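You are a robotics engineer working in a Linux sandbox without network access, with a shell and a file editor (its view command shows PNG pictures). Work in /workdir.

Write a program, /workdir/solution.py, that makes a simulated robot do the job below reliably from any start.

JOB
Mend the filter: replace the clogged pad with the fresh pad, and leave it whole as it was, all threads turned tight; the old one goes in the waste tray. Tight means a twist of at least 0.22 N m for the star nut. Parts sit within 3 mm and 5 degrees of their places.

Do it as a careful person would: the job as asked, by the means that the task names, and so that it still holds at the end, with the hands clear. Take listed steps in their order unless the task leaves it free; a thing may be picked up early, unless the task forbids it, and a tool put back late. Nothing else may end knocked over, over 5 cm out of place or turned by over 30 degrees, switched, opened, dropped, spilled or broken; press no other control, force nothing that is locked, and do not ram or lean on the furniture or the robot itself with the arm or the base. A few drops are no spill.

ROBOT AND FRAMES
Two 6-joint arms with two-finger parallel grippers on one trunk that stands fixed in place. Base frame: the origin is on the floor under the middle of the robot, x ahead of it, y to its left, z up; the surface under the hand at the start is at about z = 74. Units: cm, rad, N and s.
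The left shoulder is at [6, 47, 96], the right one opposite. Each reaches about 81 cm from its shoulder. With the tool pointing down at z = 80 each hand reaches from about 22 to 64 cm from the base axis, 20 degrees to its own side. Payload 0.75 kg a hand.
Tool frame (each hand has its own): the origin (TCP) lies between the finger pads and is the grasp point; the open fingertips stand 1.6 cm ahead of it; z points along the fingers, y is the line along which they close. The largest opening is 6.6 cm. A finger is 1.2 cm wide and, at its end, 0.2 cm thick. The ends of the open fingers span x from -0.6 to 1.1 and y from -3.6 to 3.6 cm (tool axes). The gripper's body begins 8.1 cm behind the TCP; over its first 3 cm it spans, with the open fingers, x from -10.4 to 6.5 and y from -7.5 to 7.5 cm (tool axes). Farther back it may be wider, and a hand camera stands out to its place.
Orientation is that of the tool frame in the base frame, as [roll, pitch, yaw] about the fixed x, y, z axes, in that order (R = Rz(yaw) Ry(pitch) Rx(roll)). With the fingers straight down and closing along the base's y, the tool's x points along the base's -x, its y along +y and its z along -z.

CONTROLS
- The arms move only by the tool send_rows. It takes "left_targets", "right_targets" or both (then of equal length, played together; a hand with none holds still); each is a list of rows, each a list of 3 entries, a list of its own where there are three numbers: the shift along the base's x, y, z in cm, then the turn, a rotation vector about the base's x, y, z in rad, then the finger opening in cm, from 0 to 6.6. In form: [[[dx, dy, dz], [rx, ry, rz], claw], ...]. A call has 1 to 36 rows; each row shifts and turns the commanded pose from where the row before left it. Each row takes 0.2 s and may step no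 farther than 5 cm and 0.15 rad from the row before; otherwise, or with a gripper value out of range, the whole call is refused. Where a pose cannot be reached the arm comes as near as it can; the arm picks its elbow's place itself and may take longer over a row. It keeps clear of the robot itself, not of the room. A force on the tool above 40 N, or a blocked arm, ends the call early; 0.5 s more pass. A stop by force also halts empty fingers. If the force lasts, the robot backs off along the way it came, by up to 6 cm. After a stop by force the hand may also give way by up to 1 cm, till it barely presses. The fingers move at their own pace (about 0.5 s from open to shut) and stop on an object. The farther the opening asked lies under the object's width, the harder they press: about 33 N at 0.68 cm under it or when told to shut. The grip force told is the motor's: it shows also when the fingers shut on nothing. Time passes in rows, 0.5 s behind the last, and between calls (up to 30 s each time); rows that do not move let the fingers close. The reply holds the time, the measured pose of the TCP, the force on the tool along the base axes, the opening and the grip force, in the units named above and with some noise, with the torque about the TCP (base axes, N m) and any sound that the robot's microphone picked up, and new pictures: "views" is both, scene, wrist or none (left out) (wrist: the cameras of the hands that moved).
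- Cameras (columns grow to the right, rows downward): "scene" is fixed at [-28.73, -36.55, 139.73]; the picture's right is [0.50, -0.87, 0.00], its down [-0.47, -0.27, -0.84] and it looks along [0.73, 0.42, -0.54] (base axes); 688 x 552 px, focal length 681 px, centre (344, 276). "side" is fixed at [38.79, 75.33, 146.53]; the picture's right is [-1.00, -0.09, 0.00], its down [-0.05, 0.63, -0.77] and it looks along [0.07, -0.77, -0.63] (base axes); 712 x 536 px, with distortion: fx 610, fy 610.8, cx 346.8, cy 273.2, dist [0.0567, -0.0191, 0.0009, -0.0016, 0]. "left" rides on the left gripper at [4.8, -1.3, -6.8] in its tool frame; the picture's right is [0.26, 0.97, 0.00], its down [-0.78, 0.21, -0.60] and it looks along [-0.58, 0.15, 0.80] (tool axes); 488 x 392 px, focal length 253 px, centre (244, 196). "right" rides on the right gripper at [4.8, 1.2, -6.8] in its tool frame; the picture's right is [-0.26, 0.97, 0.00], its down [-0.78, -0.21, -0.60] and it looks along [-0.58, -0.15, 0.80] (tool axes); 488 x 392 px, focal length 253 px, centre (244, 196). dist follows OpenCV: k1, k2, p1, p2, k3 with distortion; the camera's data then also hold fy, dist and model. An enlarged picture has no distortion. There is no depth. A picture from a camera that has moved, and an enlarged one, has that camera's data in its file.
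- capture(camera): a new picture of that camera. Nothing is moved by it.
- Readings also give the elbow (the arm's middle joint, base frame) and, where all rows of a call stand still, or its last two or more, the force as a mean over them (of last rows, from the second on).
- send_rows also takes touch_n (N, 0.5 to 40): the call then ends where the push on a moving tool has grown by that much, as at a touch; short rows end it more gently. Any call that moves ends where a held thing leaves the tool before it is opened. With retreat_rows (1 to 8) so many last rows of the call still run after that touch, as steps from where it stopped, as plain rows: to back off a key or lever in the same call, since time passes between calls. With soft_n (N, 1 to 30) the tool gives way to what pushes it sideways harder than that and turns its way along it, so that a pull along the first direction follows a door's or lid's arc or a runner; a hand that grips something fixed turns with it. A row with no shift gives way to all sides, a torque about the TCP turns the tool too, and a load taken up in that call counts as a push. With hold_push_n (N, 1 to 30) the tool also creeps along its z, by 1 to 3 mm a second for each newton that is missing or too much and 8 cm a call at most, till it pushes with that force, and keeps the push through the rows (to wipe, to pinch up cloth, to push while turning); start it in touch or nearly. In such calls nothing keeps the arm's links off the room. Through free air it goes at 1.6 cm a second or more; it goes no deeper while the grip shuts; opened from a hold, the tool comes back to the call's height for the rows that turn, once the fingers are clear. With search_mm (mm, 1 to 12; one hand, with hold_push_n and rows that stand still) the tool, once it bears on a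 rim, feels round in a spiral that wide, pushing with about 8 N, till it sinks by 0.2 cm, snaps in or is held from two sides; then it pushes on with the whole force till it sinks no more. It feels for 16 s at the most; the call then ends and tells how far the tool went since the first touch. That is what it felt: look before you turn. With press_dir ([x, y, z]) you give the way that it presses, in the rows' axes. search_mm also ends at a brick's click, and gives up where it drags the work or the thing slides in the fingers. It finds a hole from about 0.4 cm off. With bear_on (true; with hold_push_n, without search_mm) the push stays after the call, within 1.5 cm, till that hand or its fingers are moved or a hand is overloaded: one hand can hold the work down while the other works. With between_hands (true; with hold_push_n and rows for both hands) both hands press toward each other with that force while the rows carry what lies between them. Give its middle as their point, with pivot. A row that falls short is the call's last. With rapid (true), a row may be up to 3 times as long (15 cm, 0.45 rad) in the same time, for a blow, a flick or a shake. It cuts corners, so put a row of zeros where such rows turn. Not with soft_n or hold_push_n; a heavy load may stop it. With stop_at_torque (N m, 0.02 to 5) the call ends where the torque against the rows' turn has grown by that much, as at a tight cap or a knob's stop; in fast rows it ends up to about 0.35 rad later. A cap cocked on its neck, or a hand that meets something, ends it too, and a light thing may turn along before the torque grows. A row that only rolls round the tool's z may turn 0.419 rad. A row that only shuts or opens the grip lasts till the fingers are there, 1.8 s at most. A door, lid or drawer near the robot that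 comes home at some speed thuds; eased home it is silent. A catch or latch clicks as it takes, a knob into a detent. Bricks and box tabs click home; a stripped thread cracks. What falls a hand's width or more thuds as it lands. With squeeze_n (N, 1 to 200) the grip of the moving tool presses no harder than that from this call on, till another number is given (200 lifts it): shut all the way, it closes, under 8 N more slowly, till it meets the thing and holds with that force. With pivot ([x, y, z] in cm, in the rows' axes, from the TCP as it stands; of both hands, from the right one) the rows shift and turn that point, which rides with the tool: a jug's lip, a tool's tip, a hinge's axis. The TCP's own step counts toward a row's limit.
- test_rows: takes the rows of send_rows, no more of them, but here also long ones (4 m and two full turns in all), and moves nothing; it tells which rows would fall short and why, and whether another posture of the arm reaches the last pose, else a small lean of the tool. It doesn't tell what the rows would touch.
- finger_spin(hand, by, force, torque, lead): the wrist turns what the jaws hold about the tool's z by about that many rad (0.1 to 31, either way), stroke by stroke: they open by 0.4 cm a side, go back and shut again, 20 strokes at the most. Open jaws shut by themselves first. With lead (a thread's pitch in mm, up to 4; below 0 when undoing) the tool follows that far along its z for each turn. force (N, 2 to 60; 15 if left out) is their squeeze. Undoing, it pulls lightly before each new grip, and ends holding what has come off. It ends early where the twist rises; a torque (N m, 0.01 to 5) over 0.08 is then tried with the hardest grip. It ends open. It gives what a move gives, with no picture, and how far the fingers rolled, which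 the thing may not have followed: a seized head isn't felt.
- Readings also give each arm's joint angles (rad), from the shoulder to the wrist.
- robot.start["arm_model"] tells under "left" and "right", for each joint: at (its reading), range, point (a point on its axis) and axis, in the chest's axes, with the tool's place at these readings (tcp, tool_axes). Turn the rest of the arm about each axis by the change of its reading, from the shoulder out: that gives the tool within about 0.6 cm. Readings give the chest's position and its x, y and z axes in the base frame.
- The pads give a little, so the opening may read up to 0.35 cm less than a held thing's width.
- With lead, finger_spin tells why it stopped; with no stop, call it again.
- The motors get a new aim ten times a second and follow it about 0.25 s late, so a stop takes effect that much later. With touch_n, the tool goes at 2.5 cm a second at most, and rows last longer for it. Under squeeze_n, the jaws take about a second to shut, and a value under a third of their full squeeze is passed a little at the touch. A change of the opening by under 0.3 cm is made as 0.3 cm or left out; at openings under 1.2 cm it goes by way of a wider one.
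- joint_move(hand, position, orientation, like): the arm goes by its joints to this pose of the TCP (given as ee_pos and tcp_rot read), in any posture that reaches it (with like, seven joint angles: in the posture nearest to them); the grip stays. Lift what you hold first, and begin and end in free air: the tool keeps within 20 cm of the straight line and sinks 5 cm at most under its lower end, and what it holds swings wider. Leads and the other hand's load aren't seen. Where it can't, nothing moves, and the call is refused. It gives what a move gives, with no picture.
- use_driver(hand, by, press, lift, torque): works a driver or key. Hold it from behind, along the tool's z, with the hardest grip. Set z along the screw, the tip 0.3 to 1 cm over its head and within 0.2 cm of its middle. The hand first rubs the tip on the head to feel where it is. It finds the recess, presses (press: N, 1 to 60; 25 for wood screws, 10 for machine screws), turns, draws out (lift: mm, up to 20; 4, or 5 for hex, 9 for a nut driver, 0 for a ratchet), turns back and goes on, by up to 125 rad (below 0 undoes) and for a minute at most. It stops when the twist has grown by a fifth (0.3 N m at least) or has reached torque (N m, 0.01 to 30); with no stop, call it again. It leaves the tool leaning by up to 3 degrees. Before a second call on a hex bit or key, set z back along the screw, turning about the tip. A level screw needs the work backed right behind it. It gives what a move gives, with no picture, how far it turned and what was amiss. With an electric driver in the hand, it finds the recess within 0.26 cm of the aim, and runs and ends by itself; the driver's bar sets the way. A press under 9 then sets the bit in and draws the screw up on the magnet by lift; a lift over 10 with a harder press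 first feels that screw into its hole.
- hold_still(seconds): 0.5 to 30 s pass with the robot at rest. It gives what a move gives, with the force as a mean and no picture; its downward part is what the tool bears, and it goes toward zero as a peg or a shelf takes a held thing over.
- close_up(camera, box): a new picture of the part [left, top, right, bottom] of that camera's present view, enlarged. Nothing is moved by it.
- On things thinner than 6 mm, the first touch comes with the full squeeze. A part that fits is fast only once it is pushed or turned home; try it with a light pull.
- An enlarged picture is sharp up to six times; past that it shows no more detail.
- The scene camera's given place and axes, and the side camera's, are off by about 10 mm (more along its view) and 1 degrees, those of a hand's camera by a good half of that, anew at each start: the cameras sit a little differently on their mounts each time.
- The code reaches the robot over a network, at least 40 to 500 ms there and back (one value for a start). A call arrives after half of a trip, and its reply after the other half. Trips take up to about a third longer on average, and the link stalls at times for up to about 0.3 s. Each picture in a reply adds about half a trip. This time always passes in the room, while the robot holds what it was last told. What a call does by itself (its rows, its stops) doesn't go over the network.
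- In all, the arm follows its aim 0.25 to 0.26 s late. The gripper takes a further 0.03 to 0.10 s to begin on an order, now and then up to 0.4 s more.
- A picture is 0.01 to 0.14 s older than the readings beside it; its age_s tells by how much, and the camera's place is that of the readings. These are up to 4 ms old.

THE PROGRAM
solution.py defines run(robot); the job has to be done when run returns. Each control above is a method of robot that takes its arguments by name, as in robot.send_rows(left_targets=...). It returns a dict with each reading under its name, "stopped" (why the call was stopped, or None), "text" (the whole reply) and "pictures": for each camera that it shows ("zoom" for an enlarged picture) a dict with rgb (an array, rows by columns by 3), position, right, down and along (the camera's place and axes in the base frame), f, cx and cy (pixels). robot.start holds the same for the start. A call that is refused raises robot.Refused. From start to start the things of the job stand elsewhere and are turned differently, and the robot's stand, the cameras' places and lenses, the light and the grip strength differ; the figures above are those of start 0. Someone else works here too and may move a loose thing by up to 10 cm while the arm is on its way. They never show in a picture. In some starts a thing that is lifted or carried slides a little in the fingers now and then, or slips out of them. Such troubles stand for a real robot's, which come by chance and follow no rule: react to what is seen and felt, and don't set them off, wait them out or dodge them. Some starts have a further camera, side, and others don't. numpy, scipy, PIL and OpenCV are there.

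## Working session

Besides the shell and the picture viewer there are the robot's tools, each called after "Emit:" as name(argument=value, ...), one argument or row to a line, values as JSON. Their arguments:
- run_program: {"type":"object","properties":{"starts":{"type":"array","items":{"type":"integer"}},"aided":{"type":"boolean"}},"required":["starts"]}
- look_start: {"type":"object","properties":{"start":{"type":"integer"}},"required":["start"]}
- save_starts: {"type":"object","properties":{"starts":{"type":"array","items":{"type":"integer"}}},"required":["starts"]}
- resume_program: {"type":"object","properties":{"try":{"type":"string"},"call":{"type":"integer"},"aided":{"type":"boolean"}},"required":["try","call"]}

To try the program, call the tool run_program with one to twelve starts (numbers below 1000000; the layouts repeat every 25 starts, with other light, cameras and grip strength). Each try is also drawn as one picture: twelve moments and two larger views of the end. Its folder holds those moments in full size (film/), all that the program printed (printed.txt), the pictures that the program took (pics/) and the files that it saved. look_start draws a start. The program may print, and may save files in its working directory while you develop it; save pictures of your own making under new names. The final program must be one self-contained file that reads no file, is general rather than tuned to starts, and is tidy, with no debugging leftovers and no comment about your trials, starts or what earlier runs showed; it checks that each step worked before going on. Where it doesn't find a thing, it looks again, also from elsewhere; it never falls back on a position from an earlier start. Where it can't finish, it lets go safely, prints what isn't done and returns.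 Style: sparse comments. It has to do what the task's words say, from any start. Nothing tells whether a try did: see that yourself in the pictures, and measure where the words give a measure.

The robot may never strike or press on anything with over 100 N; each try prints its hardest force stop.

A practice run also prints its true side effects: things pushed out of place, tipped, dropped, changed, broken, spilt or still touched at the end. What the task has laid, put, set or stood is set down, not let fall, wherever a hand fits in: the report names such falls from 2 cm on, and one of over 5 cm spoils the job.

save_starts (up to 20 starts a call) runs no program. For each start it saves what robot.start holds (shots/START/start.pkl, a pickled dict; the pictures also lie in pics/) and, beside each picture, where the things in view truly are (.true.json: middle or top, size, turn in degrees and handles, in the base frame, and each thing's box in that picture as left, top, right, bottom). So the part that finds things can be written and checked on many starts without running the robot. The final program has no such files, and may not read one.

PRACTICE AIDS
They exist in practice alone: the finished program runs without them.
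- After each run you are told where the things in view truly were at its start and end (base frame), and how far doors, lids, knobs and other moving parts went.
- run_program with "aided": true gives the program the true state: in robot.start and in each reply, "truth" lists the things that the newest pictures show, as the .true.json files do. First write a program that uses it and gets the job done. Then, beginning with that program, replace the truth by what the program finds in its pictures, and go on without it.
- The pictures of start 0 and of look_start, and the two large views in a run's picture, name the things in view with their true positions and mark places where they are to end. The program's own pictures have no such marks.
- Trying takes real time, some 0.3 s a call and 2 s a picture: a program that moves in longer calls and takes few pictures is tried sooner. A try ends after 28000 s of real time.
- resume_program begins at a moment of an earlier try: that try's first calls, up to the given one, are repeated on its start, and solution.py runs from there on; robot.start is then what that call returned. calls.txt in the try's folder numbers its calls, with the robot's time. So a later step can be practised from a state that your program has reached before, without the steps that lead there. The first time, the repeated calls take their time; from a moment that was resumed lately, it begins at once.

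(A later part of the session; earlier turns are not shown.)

```bash
cd /workdir && ls && wc -l p*.py *.py | tail -30
```

```text
__pycache__
build.sh
cal1.pkl
cal1.py
cal2.py
dev.py
devjob.py
exp.py
fing.py
fr.py
fr2.py
kin.py
lg.py
lib0.py
main.py
mock.py
mont.py
orth.py
ov.py
p1_geo.py
p2_vis.py
p3_arm.py
p4_parts.py
p5_job.py
pics
rect.py
runs
shots
solution.py
start0
summ.py
t1.py
t2.py
truth.py
vis.py
   521 p5_job.py
    31 cal1.py
    32 cal2.py
    28 dev.py
    30 devjob.py
    32 exp.py
    39 fing.py
    22 fr.py
    19 fr2.py
    29 kin.py
    11 lg.py
    31 lib0.py
  1205 main.py
    59 mock.py
    11 mont.py
    12 orth.py
    16 ov.py
   106 p1_geo.py
   226 p2_vis.py
   254 p3_arm.py
    98 p4_parts.py
   521 p5_job.py
    16 rect.py
     3 solution.py
    15 summ.py
    16 t1.py
    33 t2.py
    13 truth.py
    72 vis.py
  4185 total
```

```bash
cd /workdir && cat p1_geo.py p2_vis.py
```

```text
"""Replace the clogged pad of a plate filter.

The hand cameras find every part by fitting its edges; each arm calibrates itself on what it sees.
Lengths are in cm, poses are 4x4 matrices, and a part's origin is the middle of its underside.
"""
from dataclasses import dataclass, field

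import cv2
import numpy as np
from scipy.optimize import least_squares
from scipy.spatial.transform import Rotation

TABLE = 74.0
OPEN = 6.6
TIP = 1.6
UP = np.array([0.0, 0.0, 1.0])
DEG = np.pi / 180


class Mishap(Exception):
    """A move that went wrong and can be tried again."""


class Trouble(Exception):
    """A step that could not be done."""


# ---------------------------------------------------------------- geometry

def turn(v):
    return cv2.Rodrigues(np.array(v, float))[0]


def turn_vector(R):
    return Rotation.from_matrix(R).as_rotvec()


def pose(R=np.eye(3), p=(0, 0, 0)):
    T = np.eye(4)
    T[:3, :3], T[:3, 3] = R, p
    return T


def shift(x=0.0, y=0.0, z=0.0):
    return pose(p=(x, y, z))


def spin(x=0.0, y=0.0, z=0.0):
    return pose(turn((x, y, z)))


def upright(x, y, yaw, z=TABLE):
    return shift(x, y, z) @ spin(z=yaw)


def inv(T):
    return pose(T[:3, :3].T, -T[:3, :3].T @ T[:3, 3])


def apply(T, points):
    return np.asarray(points, float) @ T[:3, :3].T + T[:3, 3]


def nudge(T, step):
    """T turned by step[:3] and shifted by step[3:], in its own axes."""
    return T @ pose(turn(step[:3]), step[3:])


def step_between(A, B):
    D = inv(A) @ B
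    return np.r_[turn_vector(D[:3, :3]), D[:3, 3]]


def yaw_of(T):
    return np.arctan2(T[1, 0], T[0, 0])


def tilt_of(T):
    return np.arccos(np.clip(T[2, 2], -1, 1))


def levelled(T, height=0.0):
    """T set upright about the point at this height on its axis."""
    x, y, z = apply(T, (0, 0, height))
    return upright(x, y, yaw_of(T), z - height)


def wrap(angle, period=2 * np.pi):
    return (angle + period / 2) % period - period / 2


def heading(yaw):
    return np.array([np.cos(yaw), np.sin(yaw)])


def norm(v):
    return np.linalg.norm(v, axis=-1)


def apart(A, B):
    return norm(A[:2, 3] - B[:2, 3])


DOWN = spin(x=np.pi)
REVERSED = spin(z=np.pi)


# ---------------------------------------------------------------- shapes

def box(length, width, low, high, x=0.0, y=0.0):
    return np.array([[x - length / 2, y - width / 2, low], [x + length / 2, y + width / 2, high]])


def corners(b):
    return np.array([[x, y, z] for x in b[:, 0] for y in b[:, 1] for z in b[:, 2]])


def line(a, b, step=0.5):
    a, b = np.array(a, float), np.array(b, float)
    n = max(int(norm(b - a) / step), 1)
    return np.c_[a + np.outer((np.arange(n) + 0.5) / n, b - a), np.tile((b - a) / norm(b - a), (n, 1))]


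def loop(points, step=0.5):
    return np.vstack([line(a, b, step) for a, b in zip(points, np.roll(points, -1, 0))])


def rectangle(length, width, z):
    return loop(np.array([[1, 1, 1], [-1, 1, 1], [-1, -1, 1], [1, -1, 1]]) * [length / 2, width / 2, z])


def box_edges(b):
    c = corners(b)
    return np.vstack([line(c[i], c[i + k]) for k in (1, 2, 4) for i in range(8) if not i & k])


def ring(x, z, radius, n=16):
    c, s = heading(np.arange(n) * 2 * np.pi / n)
    return np.c_[x + radius * c, radius * s, z + 0 * c, -s, c, 0 * c]


def lathe(profile, x=0.0, n=24):
    """Points on an upright body of (height, radius, depth of six lobes) rings."""
    angles = np.arange(n) * 2 * np.pi / n
    return np.vstack([np.c_[(heading(angles) * (radius + lobes * np.cos(6 * angles))).T + (x, 0), [z] * n]
                      for z, radius, lobes in profile])


def silhouette(points, eye):
    rays = points - eye
    along, *across = np.linalg.svd(rays.mean(0)[None])[2]
    flat = rays @ np.transpose(across) / (rays @ along)[:, None]
    return loop(points[cv2.convexHull(flat.astype(np.float32) * 1000, returnPoints=False)[:, 0]], 0.3)


@dataclass
class Shape:
    """Edge points with their directions, boxes that hide them, and convex bodies that show as outlines."""
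    edges: list
    solids: list = field(default_factory=list)
    bodies: list = field(default_factory=list)

    def seen_from(self, eye):
        edges = self.edges + [silhouette(body, eye) for body in self.bodies]
        edges = np.vstack(edges)
        points = edges[:, :3]
        rays = eye - points + 1e-9
        free = np.ones(len(points), bool)
        for b in self.solids:
            t0, t1 = (b[0] + 0.02 - points) / rays, (b[1] - 0.02 - points) / rays
            enter, leave = np.minimum(t0, t1).max(1), np.maximum(t0, t1).min(1)
            free &= ~((enter < leave) & (leave > 0) & (enter < 1))
        return points[free], edges[free, 3:]


# ---------------------------------------------------------------- pictures

class View:
    """A picture, the pose of its camera and a mask of the pixels that show the room."""

    def __init__(self, picture, camera=None):
        self.rgb = picture['rgb']
        self.f, self.centre = picture['f'], np.array([picture['cx'], picture['cy']]) - 0.5
        axes = np.array([picture['right'], picture['down'], picture['along']]).T
        self.camera = pose(Rotation.from_matrix(axes).as_matrix(), picture['position']) if camera is None else camera
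        self.log = cv2.GaussianBlur(np.log(self.rgb.astype(np.float32) + 20), (0, 0), 0.7)
        self.clear = np.zeros(self.rgb.shape[:2], np.uint8)
        self.clear[2:-2, 2:-2] = 1

    def pixels(self, points):
        p = apply(inv(self.camera), points)
        return self.f * p[..., :2] / np.maximum(p[..., 2:], 0.3) + self.centre

    def on_plane(self, pixel, z):
        ray = self.camera[:3, :3] @ np.r_[(pixel - self.centre) / self.f, 1]
        return self.camera[:3, 3] + ray * (z - self.camera[2, 3]) / min(ray[2], -1e-3)

    def cover(self, points, margin=3):
        hull = cv2.convexHull(np.clip(self.pixels(points), -2e4, 2e4).astype(np.int32))
        cv2.fillConvexPoly(self.clear, hull, 0)
        cv2.polylines(self.clear, [hull], True, 0, 2 * margin)

    def sample(self, image, pixels):
        flat = pixels.astype(np.float32).reshape(len(pixels), -1, 2)
        return cv2.remap(image, flat, None, cv2.INTER_LINEAR).reshape(*pixels.shape[:-1], -1)

    def shows(self, pixels):
        return self.sample(self.clear, pixels)[..., 0] > 0

    def tint(self, points):
        """Brightness, red over green and blue over green at these points, against the picture's white."""
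        pixels = self.pixels(points)
        if self.shows(pixels).sum() < 3:
            return np.full(3, np.inf)
        greys = self.log[::4, ::4].reshape(-1, 3)
        greys = greys[np.ptp(greys, axis=1) < max(0.28, np.percentile(np.ptp(greys, axis=1), 40))]
        greys = greys[np.argsort(greys.sum(1))]
        white = np.median(greys[len(greys) * 11 // 20:len(greys) * 9 // 10], 0)
        r, g, b = np.median(self.sample(self.log, pixels)[self.shows(pixels)], 0) - white
        return np.array([(r + g + b) / 3, r - g, b - g])


@dataclass
class Fit:
    pose: np.ndarray
    quality: float = 0.0
    seen: int = 0
    information: np.ndarray = None


def edge_peaks(view, shape, T, spread):
    """Edges in the picture across each visible model edge, and how a step of T moves the model edge."""
    points, along = shape.seen_from(apply(inv(T), view.camera[:3, 3]))
    pixels = view.pixels(apply(T, points))
    keep = view.shows(pixels)
    if keep.sum() < 12:
        return None
    points, along, pixels = points[keep], along[keep], pixels[keep]
    tangent = view.pixels(apply(T, points + 0.01 * along)) - pixels
    tangent /= norm(tangent)[:, None] + 1e-12
    normal = tangent[:, ::-1] * (1, -1)
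    J = np.stack([((view.pixels(apply(nudge(T, s), points)) - pixels) * normal).sum(1) / 1e-4
                  for s in np.eye(6) * 1e-4], 1)
    reach = int(np.clip(3 * norm(J * spread).max(), 4, 70))
    offsets = np.arange(-reach - 0.5, reach + 0.6, 0.5)
    across = pixels[:, None] + offsets[None, :, None] * normal[:, None]
    profile = np.mean([view.sample(view.log, across + k * tangent[:, None]) for k in (-2, 0, 2)], 0)
    slope = norm(profile[:, 2:] - profile[:, :-2]) * view.shows(across[:, 1:-1])
    before, here, after = slope[:, :-2], slope[:, 1:-1], slope[:, 2:]
    strength = (here > before) * (here >= after) * (before * after > 0) * here ** 2 / (here ** 2 + 0.06 ** 2)
    place = offsets[2:-2] + 0.25 * (before - after) / np.minimum(before - 2 * here + after, -1e-6)
    best = np.argsort(-strength, 1)[:, :8]
    return J, np.take_along_axis(place, best, 1), np.take_along_axis(strength, best, 1)


def settle_edges(peaks, steps, widths, home, spread):
    """Pulls each trial step onto the nearest edges; returns the best, its support and its information."""
    J, place, strength = peaks
    prior = np.diag(1 / spread ** 2)
    for width in widths:
        miss = place[None] - (steps @ J.T)[..., None]
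        pull = strength / (1 + (miss / width) ** 2) ** 2
        nearest = pull.argmax(2)[..., None]
        miss, pull = (np.take_along_axis(a, nearest, 2)[..., 0] for a in (miss, pull))
        weighted = J.T * pull[:, None] * (0.5 / width ** 2)
        information = weighted @ J
        gradient = weighted @ miss[..., None] + ((home - steps) @ prior)[..., None]
        steps = steps + np.linalg.solve(information + prior, gradient)[..., 0]
    best = np.argmax(0.25 * pull.sum(1) - 0.5 * (((steps - home) / spread) ** 2).sum(1))
    return steps[best], pull[best].mean(), information[best]


def fit(view, shape, guess, spread, trials=120):
    """The pose near guess whose edges match the picture; spread is (degrees x3, cm x3) in the part's axes."""
    spread = np.array(spread, float) * [DEG, DEG, DEG, 1, 1, 1]
    rng = np.random.default_rng(0)
    T = guess
    for scale, count, widths in ((1, trials, (8, 6, 4, 3, 2, 2, 1.5)), (0.3, trials // 3, (3, 2, 2, 1.5, 1.5)),
                                 (0, 1, (1.5, 1.2, 1.2, 1.2))):
        peaks = edge_peaks(view, shape, T, spread * scale)
        if peaks is None:
            return Fit(guess)
        steps = rng.normal(size=(count, 6)) * spread * scale
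        steps[0] = 0
        step, quality, information = settle_edges(peaks, steps, widths, step_between(T, guess), spread)
        T = nudge(T, step)
    return Fit(T, quality, len(peaks[0]), information)


def rectangles(view, length, width, z, centre, span, count=25):
    """Level rectangles of this size at height z that the picture's edges suggest, best first."""
    cell = max(0.25, span / 300)
    n, along, across = int(span / cell), round(length / cell / 2), round(width / cell / 2)
    lens = np.array([[view.f, 0, view.centre[0]], [0, view.f, view.centre[1]], [0, 0, 1]])
    peaks = []
    for yaw in np.arange(0, 180, 4) * DEG:
        origin = upright(*centre, yaw, z) @ shift(-span / 2, -span / 2)
        H = lens @ (inv(view.camera) @ origin)[:3, [0, 1, 3]] * [cell, cell, 1]
        flat, clear = (cv2.warpPerspective(image, H, (n, n), flags=cv2.WARP_INVERSE_MAP | cv2.INTER_LINEAR)
                       for image in (view.log, view.clear))
        clear = cv2.erode(clear, np.ones((3, 3)))
        gx, gy = (cv2.transform(cv2.Sobel(flat, -1, k, 1 - k) ** 2, np.ones((1, 3))) for k in (1, 0))
        lean = (gy - gx) / (gx + gy + 0.05) * clear
        long, short = (cv2.dilate(cv2.blur(sign * lean + 0.25 * (clear == 0), size), np.ones((2, 2)))
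                       for sign, size in ((1, (2 * along - 1, 1)), (-1, (1, 2 * across - 1))))
        sides = np.array([np.roll(long, k * across, 0) for k in (-1, 1)]
                         + [np.roll(short, k * along, 1) for k in (-1, 1)])
        score = (sides[:2].mean(0) + sides.mean(0) + sides.min(0)) / 3
        for row, column in np.argwhere((score == cv2.dilate(score, np.ones((9, 9)))) & (score > 0.3)):
            if along < min(row, column) and max(row, column) < n - along:
                peaks.append((score[row, column], origin @ shift((column - 0.5) * cell, (row - 0.5) * cell)))
    kept = []
    for score, T in sorted(peaks, key=lambda peak: -peak[0])[:1500]:
        if all(norm(T[:2, 3] - K[:2, 3]) > 1.2 or abs(wrap(yaw_of(T) - yaw_of(K), np.pi)) > 0.25 for _, K in kept):
            kept.append((score, T))
            if len(kept) == count:
                break
    return [T for _, T in kept]


def red_spots(view, z, width):
    """Middles, at height z, of the red patches that are about this wide there."""
    r, g, b = cv2.split(cv2.GaussianBlur(view.rgb.astype(np.float32), (0, 0), 0.8) + 2)
    red = (r > 1.7 * g) & (r > 1.7 * b) & (r > 45) & (g < 1.5 * b + 8) & (b < 1.3 * g + 6)
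    spots = []
    for outline in cv2.findContours(red.astype(np.uint8), cv2.RETR_EXTERNAL, cv2.CHAIN_APPROX_NONE)[0]:
        middle, radius = cv2.minEnclosingCircle(outline)
        point = view.on_plane(np.array(middle), z)
        if 0.65 < 2 * radius * apply(inv(view.camera), point)[2] / view.f / width < 1.6:
            spots.append(point)
    return spots
```

```bash
cd /workdir && cat p3_arm.py p4_parts.py
```

```text
# ---------------------------------------------------------------- arms

JOINTS = [0, 1, 3, 4, 5, 6]
FRICTION = np.array([4.5, 12.0, 8.0, 2.5, 2.0, 5.0]) / 1000
SAG = np.array([0.0, -17.0, -12.0, 0.0, 2.0, 0.0]) / 1000
REACH = 60.2
CRUISE = TABLE + 16.0
FINGER_X = 0.3
FINGER = ((0.5, 1.65, 0.0, 0.25), (1.9, -3.0, 0.15, 2.4), (2.3, -4.5, 0.2, 3.0), (2.3, -6.0, 0.2, 3.0))
FINGER_CORNER = (0.8, 0.0, 1.5)


class Arm:
    """One arm. Poses are true ones: the joint readings corrected by the calibrated offsets."""

    def __init__(self, robot, hand):
        self.robot, self.hand = robot, hand
        model, chest = robot.start['arm_model'][hand], np.array(robot.start['chest position'])
        self.home, self.limits = np.array(model['at'])[JOINTS], np.array(model['range'])[JOINTS]
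        self.points = np.array(model['point'])[JOINTS] + chest
        self.axes = np.array(model['axis'])[JOINTS]
        self.axes /= norm(self.axes)[:, None]
        self.rest = pose(Rotation.from_matrix(np.array(model['tool_axes']).T).as_matrix(), model['tcp'] + chest)
        self.shoulder = self.points[1]
        self.wrist = apply(inv(self.rest), self.points[4])
        self.offsets, self.mount_error = np.zeros(6), np.zeros(6)
        self.sightings, self.finger_marks, self.calibrated = [], [], False
        self.slack, self.bias = np.zeros(6), SAG.copy()
        self.claw, self.load, self.held, self.goal = OPEN, None, None, None
        self.take(robot.start)
        self.mount = inv(self.read) @ View(robot.start['pictures'][hand]).camera
        self.command = self.read
        self.take(robot.joint_move(hand=hand, position=robot.start[hand + '_ee_pos'],
                                   orientation=robot.start[hand + '_tcp_rot']))

    def forward(self, q, jacobian=False):
        T, axes, points = np.eye(4), [], []
        for axis, point, angle in zip(self.axes, self.points, q - self.home):
            axes.append(T[:3, :3] @ axis)
            points.append(apply(T, point))
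            R = turn(axis * angle)
            T = T @ pose(R, point - R @ point)
        T = T @ self.rest
        if not jacobian:
            return T
        return T, np.hstack([np.cross(axes, T[:3, 3] - points), axes]).T

    def inverse(self, goal, q):
        for _ in range(60):
            T, J = self.forward(q, True)
            miss = np.r_[goal[:3, 3] - T[:3, 3], turn_vector(goal[:3, :3] @ T[:3, :3].T)]
            if np.abs(miss).max() < 1e-4:
                break
            dq = np.linalg.solve(J.T @ J + 1e-4 * np.eye(6), J.T @ miss)
            q = q + dq * min(1, 0.3 / np.abs(dq).max())
            q[2] = max(q[2], 0.24)
        return q

    def take(self, reply):
        self.reply = reply
        self.read = pose(Rotation.from_euler('xyz', reply[self.hand + '_tcp_rot']).as_matrix(),
                         reply[self.hand + '_ee_pos'])
        self.q = self.inverse(self.read, np.array(reply[self.hand + '_joint angles'])[JOINTS])
        self.gap = reply[self.hand + '_finger_gap']

    @property
    def tool(self):
        return self.forward(self.q + self.offsets)

    def stretch(self, T):
        return norm(apply(T, self.wrist) - self.shoulder)

    def leaned(self, T, axis=None, reach=REACH):
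        """T leaned about its TCP, round axis if given, by as little as brings it within reach."""
        outward = np.cross(T[:3, 3] - self.shoulder, UP)
        axis = outward / norm(outward) if axis is None else axis * np.sign(axis @ outward)
        for angle in np.arange(0, 45, 0.5) * DEG:
            leaning = pose(turn(axis * angle) @ T[:3, :3], T[:3, 3])
            if self.stretch(leaning) <= reach:
                break
        return leaning

    def bearing(self, T):
        """The direction from T back to the shoulder."""
        x, y = self.shoulder[:2] - T[:2, 3]
        return np.arctan2(y, x)

    def twist(self, T):
        """About the wrist's angle at T, clockwise from above."""
        return wrap(self.bearing(T) - yaw_of(T))

    def over(self, point, twist=0.0):
        T = pose(p=point)
        return T @ spin(z=self.bearing(T) - twist) @ DOWN

    # -- motion

    def send(self, rows, **options):
        """Plays (command pose, claw) rows; returns whether they all ran."""
        self.goal = None
        for first in range(0, len(rows), 36):
            targets = []
            for T, claw in rows[first:first + 36]:
                rotation = turn_vector(T[:3, :3] @ self.command[:3, :3].T)
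                targets.append([(T[:3, 3] - self.command[:3, 3]).tolist(), rotation.tolist(), float(claw)])
                self.command, self.claw = T, claw
            self.take(self.robot.send_rows(**{self.hand + '_targets': targets}, **options))
            halted = self.reply['stopped'] or 'out of reach' in self.reply['text']
            if halted:
                self.command, self.slack = self.read, np.zeros(6)
            if self.load and not self.holds(self.load):
                raise Mishap(f'the {self.load.name} slipped out of the fingers')
            if halted:
                return False
        return True

    def rows_to(self, goals, speed, claw):
        """Rows along straight lines through goals, with each joint's friction added in its direction of travel."""
        rows, q, T, last = [], self.q + self.offsets, self.tool, self.command
        for goal in goals:
            rows += rows[-1:] * 2
            change = goal[:3, 3] - T[:3, 3]
            tilt = np.cross(T[:3, 2], goal[:3, 2])
            tilt *= np.arcsin(min(norm(tilt), 1)) / max(norm(tilt), 1e-9)
            roll = turn_vector((turn(tilt) @ T[:3, :3]).T @ goal[:3, :3])[2]
            wanted = self.twist(goal) - self.twist(T) + wrap(self.bearing(T) - self.bearing(goal))
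            roll = wanted + wrap(roll - wanted)
            n = int(max(norm(change) / speed, (abs(roll) + norm(tilt)) / 0.12)) + 1
            for t in np.arange(1, n + 1) / n:
                between = pose(turn(tilt * t) @ T[:3, :3] @ turn(UP * roll * t), T[:3, 3] + change * t)
                before, q = q, self.inverse(self.leaned(between, reach=REACH + 0.25), q)
                self.slack = np.clip(self.slack + (q - before) / 0.001, -1, 1)
                aim = self.forward(q - self.offsets + self.bias + FRICTION * self.slack)
                jump = step_between(last, aim)
                parts = int(max(norm(jump[:3]) / 0.145, norm(jump[3:]) / 4.8)) + 1
                rows += [(nudge(last, jump * k / parts), claw) for k in range(1, parts + 1)]
                last = aim
            T = goal
        return rows

    def move(self, *goals, speed=3.0, claw=None):
        if not self.send(self.rows_to(goals, speed, self.claw if claw is None else claw)):
            raise Mishap(f'the {self.hand} arm was stopped')
        self.goal = goals[-1]

    def travel(self, goal, claw=None):
        """Goes to goal, over everything on the table unless it is straight above or below."""
        step = step_between(self.tool, goal)
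        if apart(self.tool, goal) < 0.6 and norm(step[:3]) < 0.1:
            return self.move(goal, speed=2.0, claw=claw)
        raised = [shift(z=CRUISE - T[2, 3]) @ T for T in (self.tool, goal)]
        self.move(*[R for R, T in zip(raised, (self.tool, goal)) if T[2, 3] < CRUISE], goal, claw=claw)

    def rise(self, height, speed=2.0):
        self.move(shift(z=height) @ self.tool, speed=speed)

    def miss(self, goal):
        return goal[:3, 3] - self.tool[:3, 3], norm(step_between(self.tool, goal)[:3])

    def settle(self, goal, sideways=0.1, height=0.15, tries=6):
        """Corrects a pose in free air until the readings agree with it."""
        for left in range(tries, -1, -1):
            error, angle = self.miss(goal)
            there = norm(error[:2]) < sideways and abs(error[2]) < height and angle < 8 * DEG * sideways
            if there or not left:
                return there
            if self.goal is not None:
                lag = self.inverse(self.goal, self.q + self.offsets) - self.q - self.offsets
                self.bias = np.clip(self.bias + 0.6 * np.clip(lag, -0.02, 0.02), SAG - 0.04, SAG + 0.04)
            self.move(goal)

    def holds(self, part):
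        return self.claw == 0 and self.gap > part.size[1] - 0.8

    def fingers(self, claw):
        self.send([(self.command, claw)] * 2)

    def relax(self):
        """Takes the strain off a hand that something holds in place."""
        self.slack = np.zeros(6)
        self.send([(self.forward(self.q + self.bias), self.claw)])

    def roll(self, angle, rise=0.0, step=0.4, **options):
        n = int(abs(angle) / step) + 1
        return self.send([(shift(z=rise * k / n) @ self.command @ spin(z=angle * k / n), self.claw)
                          for k in range(1, n + 1)], **options)

    # -- camera

    def camera_at(self, q, offsets, mount_error):
        return self.forward(q + offsets) @ nudge(self.mount, mount_error)

    def look(self, window=None):
        if window is None:
            picture = self.robot.capture(camera=self.hand)['pictures'][self.hand]
        else:
            picture = self.robot.close_up(camera=self.hand, box=window)['pictures']['zoom']
        view = View(picture)
        view.q = self.inverse(view.camera @ inv(self.mount), self.q)
        view.camera = self.camera_at(view.q, self.offsets, self.mount_error)
        view.tool = self.forward(view.q + self.offsets)
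        for side in (-1, 1):
            for pair in zip(FINGER, FINGER[1:]):
                view.cover(apply(view.tool, [(FINGER_X + k * half, side * (self.gap / 2 + y), z)
                                             for half, z, *ys in pair for y in ys for k in (-1, 1)]))
        return view

    def mark_fingers(self):
        """Notes where the open fingertips' corners appear."""
        view = self.look([114, 60, 374, 268])
        grey = view.log.mean(2)
        for side in (-1, 1):
            corner = np.array(FINGER_CORNER) + (0, side * self.gap / 2, 0)
            expected = view.pixels(apply(view.tool, corner))
            low = np.maximum(expected - 70, 0).astype(int)
            patch = grey[low[1]:low[1] + 140, low[0]:low[0] + 140]
            dark, bright = np.percentile(patch, (4, 70))
            count, labels, stats, _ = cv2.connectedComponentsWithStats((patch < (dark + bright) / 2).astype(np.uint8))
            if bright - dark < 0.6 or count < 2:
                continue
            pixels = np.argwhere(labels == 1 + stats[1:, 4].argmax())[:, ::-1] + low
            outward = view.pixels(apply(view.tool, corner + (0.6, -side * 0.3, 0.6))) - expected
            found = pixels[np.argsort(pixels @ outward)[-3:]].mean(0)
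            if norm(found - expected) < 60:
                self.finger_marks.append((corner, (found - view.centre) / view.f))

    def calibrate(self, landmark):
        """Solves joint offsets, camera mount and the pose of the upright landmark from its sightings."""
        x = np.r_[self.offsets, self.mount_error, 0.0, landmark[:2, 3], yaw_of(landmark)]
        spread = np.r_[np.array([1, 1, 1.2, 2, 1.5, 5, 0.5, 0.5, 0.5]) * DEG, 0.4, 0.4, 0.4, 0.15]

        def residuals(x):
            out = [x[:13] / spread / 2]
            for q, seen, root in self.sightings:
                there = self.camera_at(q, x[:6], x[6:12]) @ seen
                out.append(root @ step_between(there, upright(*x[13:], TABLE + x[12])) / 2)
            for corner, ray in self.finger_marks:
                p = apply(inv(nudge(self.mount, x[6:12])), corner)
                out.append((p[:2] / p[2] - ray) / 0.006)
            return np.concatenate(out)

        for loss in ('soft_l1', 'cauchy'):
            x = least_squares(residuals, x, loss=loss, x_scale='jac', max_nfev=12).x
        self.offsets, self.mount_error = x[:6], x[6:12]
        misfits = norm(residuals(x)[13:13 + 6 * len(self.sightings)].reshape(-1, 6))
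        return upright(*x[13:], TABLE + x[12]), misfits

    def note(self, view, found):
        floor = np.diag(np.array([0.15 * DEG] * 3 + [0.04] * 3) ** 2)
        covariance = np.linalg.inv(found.information + np.eye(6) * 1e-2) + floor
        root = np.linalg.cholesky(np.linalg.inv(covariance)).T
        self.sightings.append((view.q, inv(view.camera) @ found.pose, root))


# ---------------------------------------------------------------- parts

LENGTH = 12.4
STUDS, STUD_TOP = (-4.8, 4.8), 11.5
NUT_SEAT, THREAD, PITCH = 9.5, 0.8, 0.125
PEDESTAL = box(LENGTH, 5.0, 1.0, 3.5)
KNOB = ((0.8, 1.58, 0), (0.97, 1.72, 0.07), (2.02, 1.72, 0.07), (2.2, 1.58, 0))
BARB = ((2.0, 0.42, 0), (3.45, 0.42, 0), (3.6, 0.35, 0))
STEEL, GREY, BLACK = (-1.1, 1.0, 0, 0), (-0.9, -0.05, -0.03, 0.03), (-2.0, -0.6, -0.02, 0.02)
RED, GREEN, BLUE = (-1.6, 0, 0.8, -0.05), (-1.3, 0, -0.55, -0.37), (-1.3, 0, -0.38, 0.5)
YELLOW, PURPLE = (-1.1, 0.1, 0.15, -0.95), (-1.5, -0.2, 0.33, 0.2)
STAND = box(30, 200, 0, TABLE + 9.6, x=3.5)


@dataclass(eq=False)
class Part:
    """Its tint is the least and most brightness, red over green and blue over green."""
    name: str
    size: tuple
    tint: tuple
    shape: Shape
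    seat: np.ndarray = None
    pose: np.ndarray = None

    @property
    def solid(self):
        return box(*self.size[:2], 0, self.size[2])

    @property
    def round(self):
        return self.size[0] == self.size[1]

    def matches(self, view, T):
        """Whether the picture has the part's colour at T."""
        if self.round:
            points = ring(0, self.size[2], 1.0)[:, :3]
        else:
            points = np.array([(x, y, 1) for x in (-0.46, -0.34, 0.34, 0.46) for y in (-0.3, -0.17, 0.17, 0.3)]) * self.size
        tint, (low, high, *colour) = view.tint(apply(T, points)), self.tint
        return low < tint[0] < high and norm(tint[1:] - colour) < 0.12 + 0.5 * norm(colour)

    def turns(self):
        """The turns that leave it looking the same."""
        count = 6 if self.round else 2
        return [spin(z=2 * np.pi * k / count) for k in range(count)]

    def grips(self):
        """(awkwardness, tool pose in the part's frame) of each way to hold it."""
        if self.round:
            return [(0, R @ shift(z=2.5) @ DOWN) for R in self.turns()]
        tips = shift(-FINGER_X, 0, -TIP)
        return [(0.3 * offset + 2 * abs(lean), R @ shift(offset, 0, 0.2 * self.size[2] + 0.5 * abs(lean))
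                 @ spin(y=lean) @ DOWN @ tips)
                for R in self.turns() for offset in (1.8, 3.6) for lean in (0, 0.15, 0.3, 0.45, -0.15)]


def plate(name, width, thickness, height, tint, window=False, barb=False):
    solid = box(LENGTH, width, 0, thickness)
    shape = Shape([box_edges(solid)] + [ring(x, thickness, 0.53, 12) for x in STUDS], [solid])
    if window:
        shape.edges.append(rectangle(7.4, 4.0, thickness))
    if barb:
        shape.bodies.append(lathe(BARB, n=12))
    return Part(name, (LENGTH, width, thickness), tint, shape, shift(z=height))


def star_nut(x):
    shape = Shape([ring(0, 2.2, 0.44, 20)], bodies=[lathe(KNOB, n=36)])
    return Part('star nut', (3.6, 3.6, 2.2), RED, shape, shift(x, 0, NUT_SEAT))


def waste_tray():
    walls = [box(18, 0.3, 0, 2.8, y=y) for y in (-5.35, 5.35)] + [box(0.3, 11, 0, 2.8, x=x) for x in (-8.85, 8.85)]
    edges = [rectangle(18, 11, 2.8), rectangle(17.4, 10.4, 2.8), rectangle(18, 11, 0)]
    return Part('waste tray', (18, 11, 2.8), GREY, Shape(edges, walls))


def stud_shape(low, solids):
    return Shape([ring(x, STUD_TOP, 0.32, 16) for x in STUDS], solids,
                 [lathe(((low, 0.4, 0), (STUD_TOP - 0.08, 0.4, 0)), x, 16) for x in STUDS])


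def filter_shape(stack):
    """The foot with these parts on it."""
    solids = [box(20, 12, 0, 1.0), PEDESTAL] + [apply(part.seat, part.solid) for part in stack if not part.round]
    shape = stud_shape(solids[-1][1, 2], solids)
    shape.edges += [box_edges(solid) for solid in solids]
    for nut in (part for part in stack if part.round):
        shape.edges.append(ring(nut.seat[0, 3], NUT_SEAT + 2.2, 0.44))
        solids.append(apply(nut.seat, box(3.2, 3.2, 0.5, 2.19)))
    return shape


def distance_to(points, T, solid):
    local = apply(inv(T), points)
    return norm(local - np.clip(local, *solid)).min()
```

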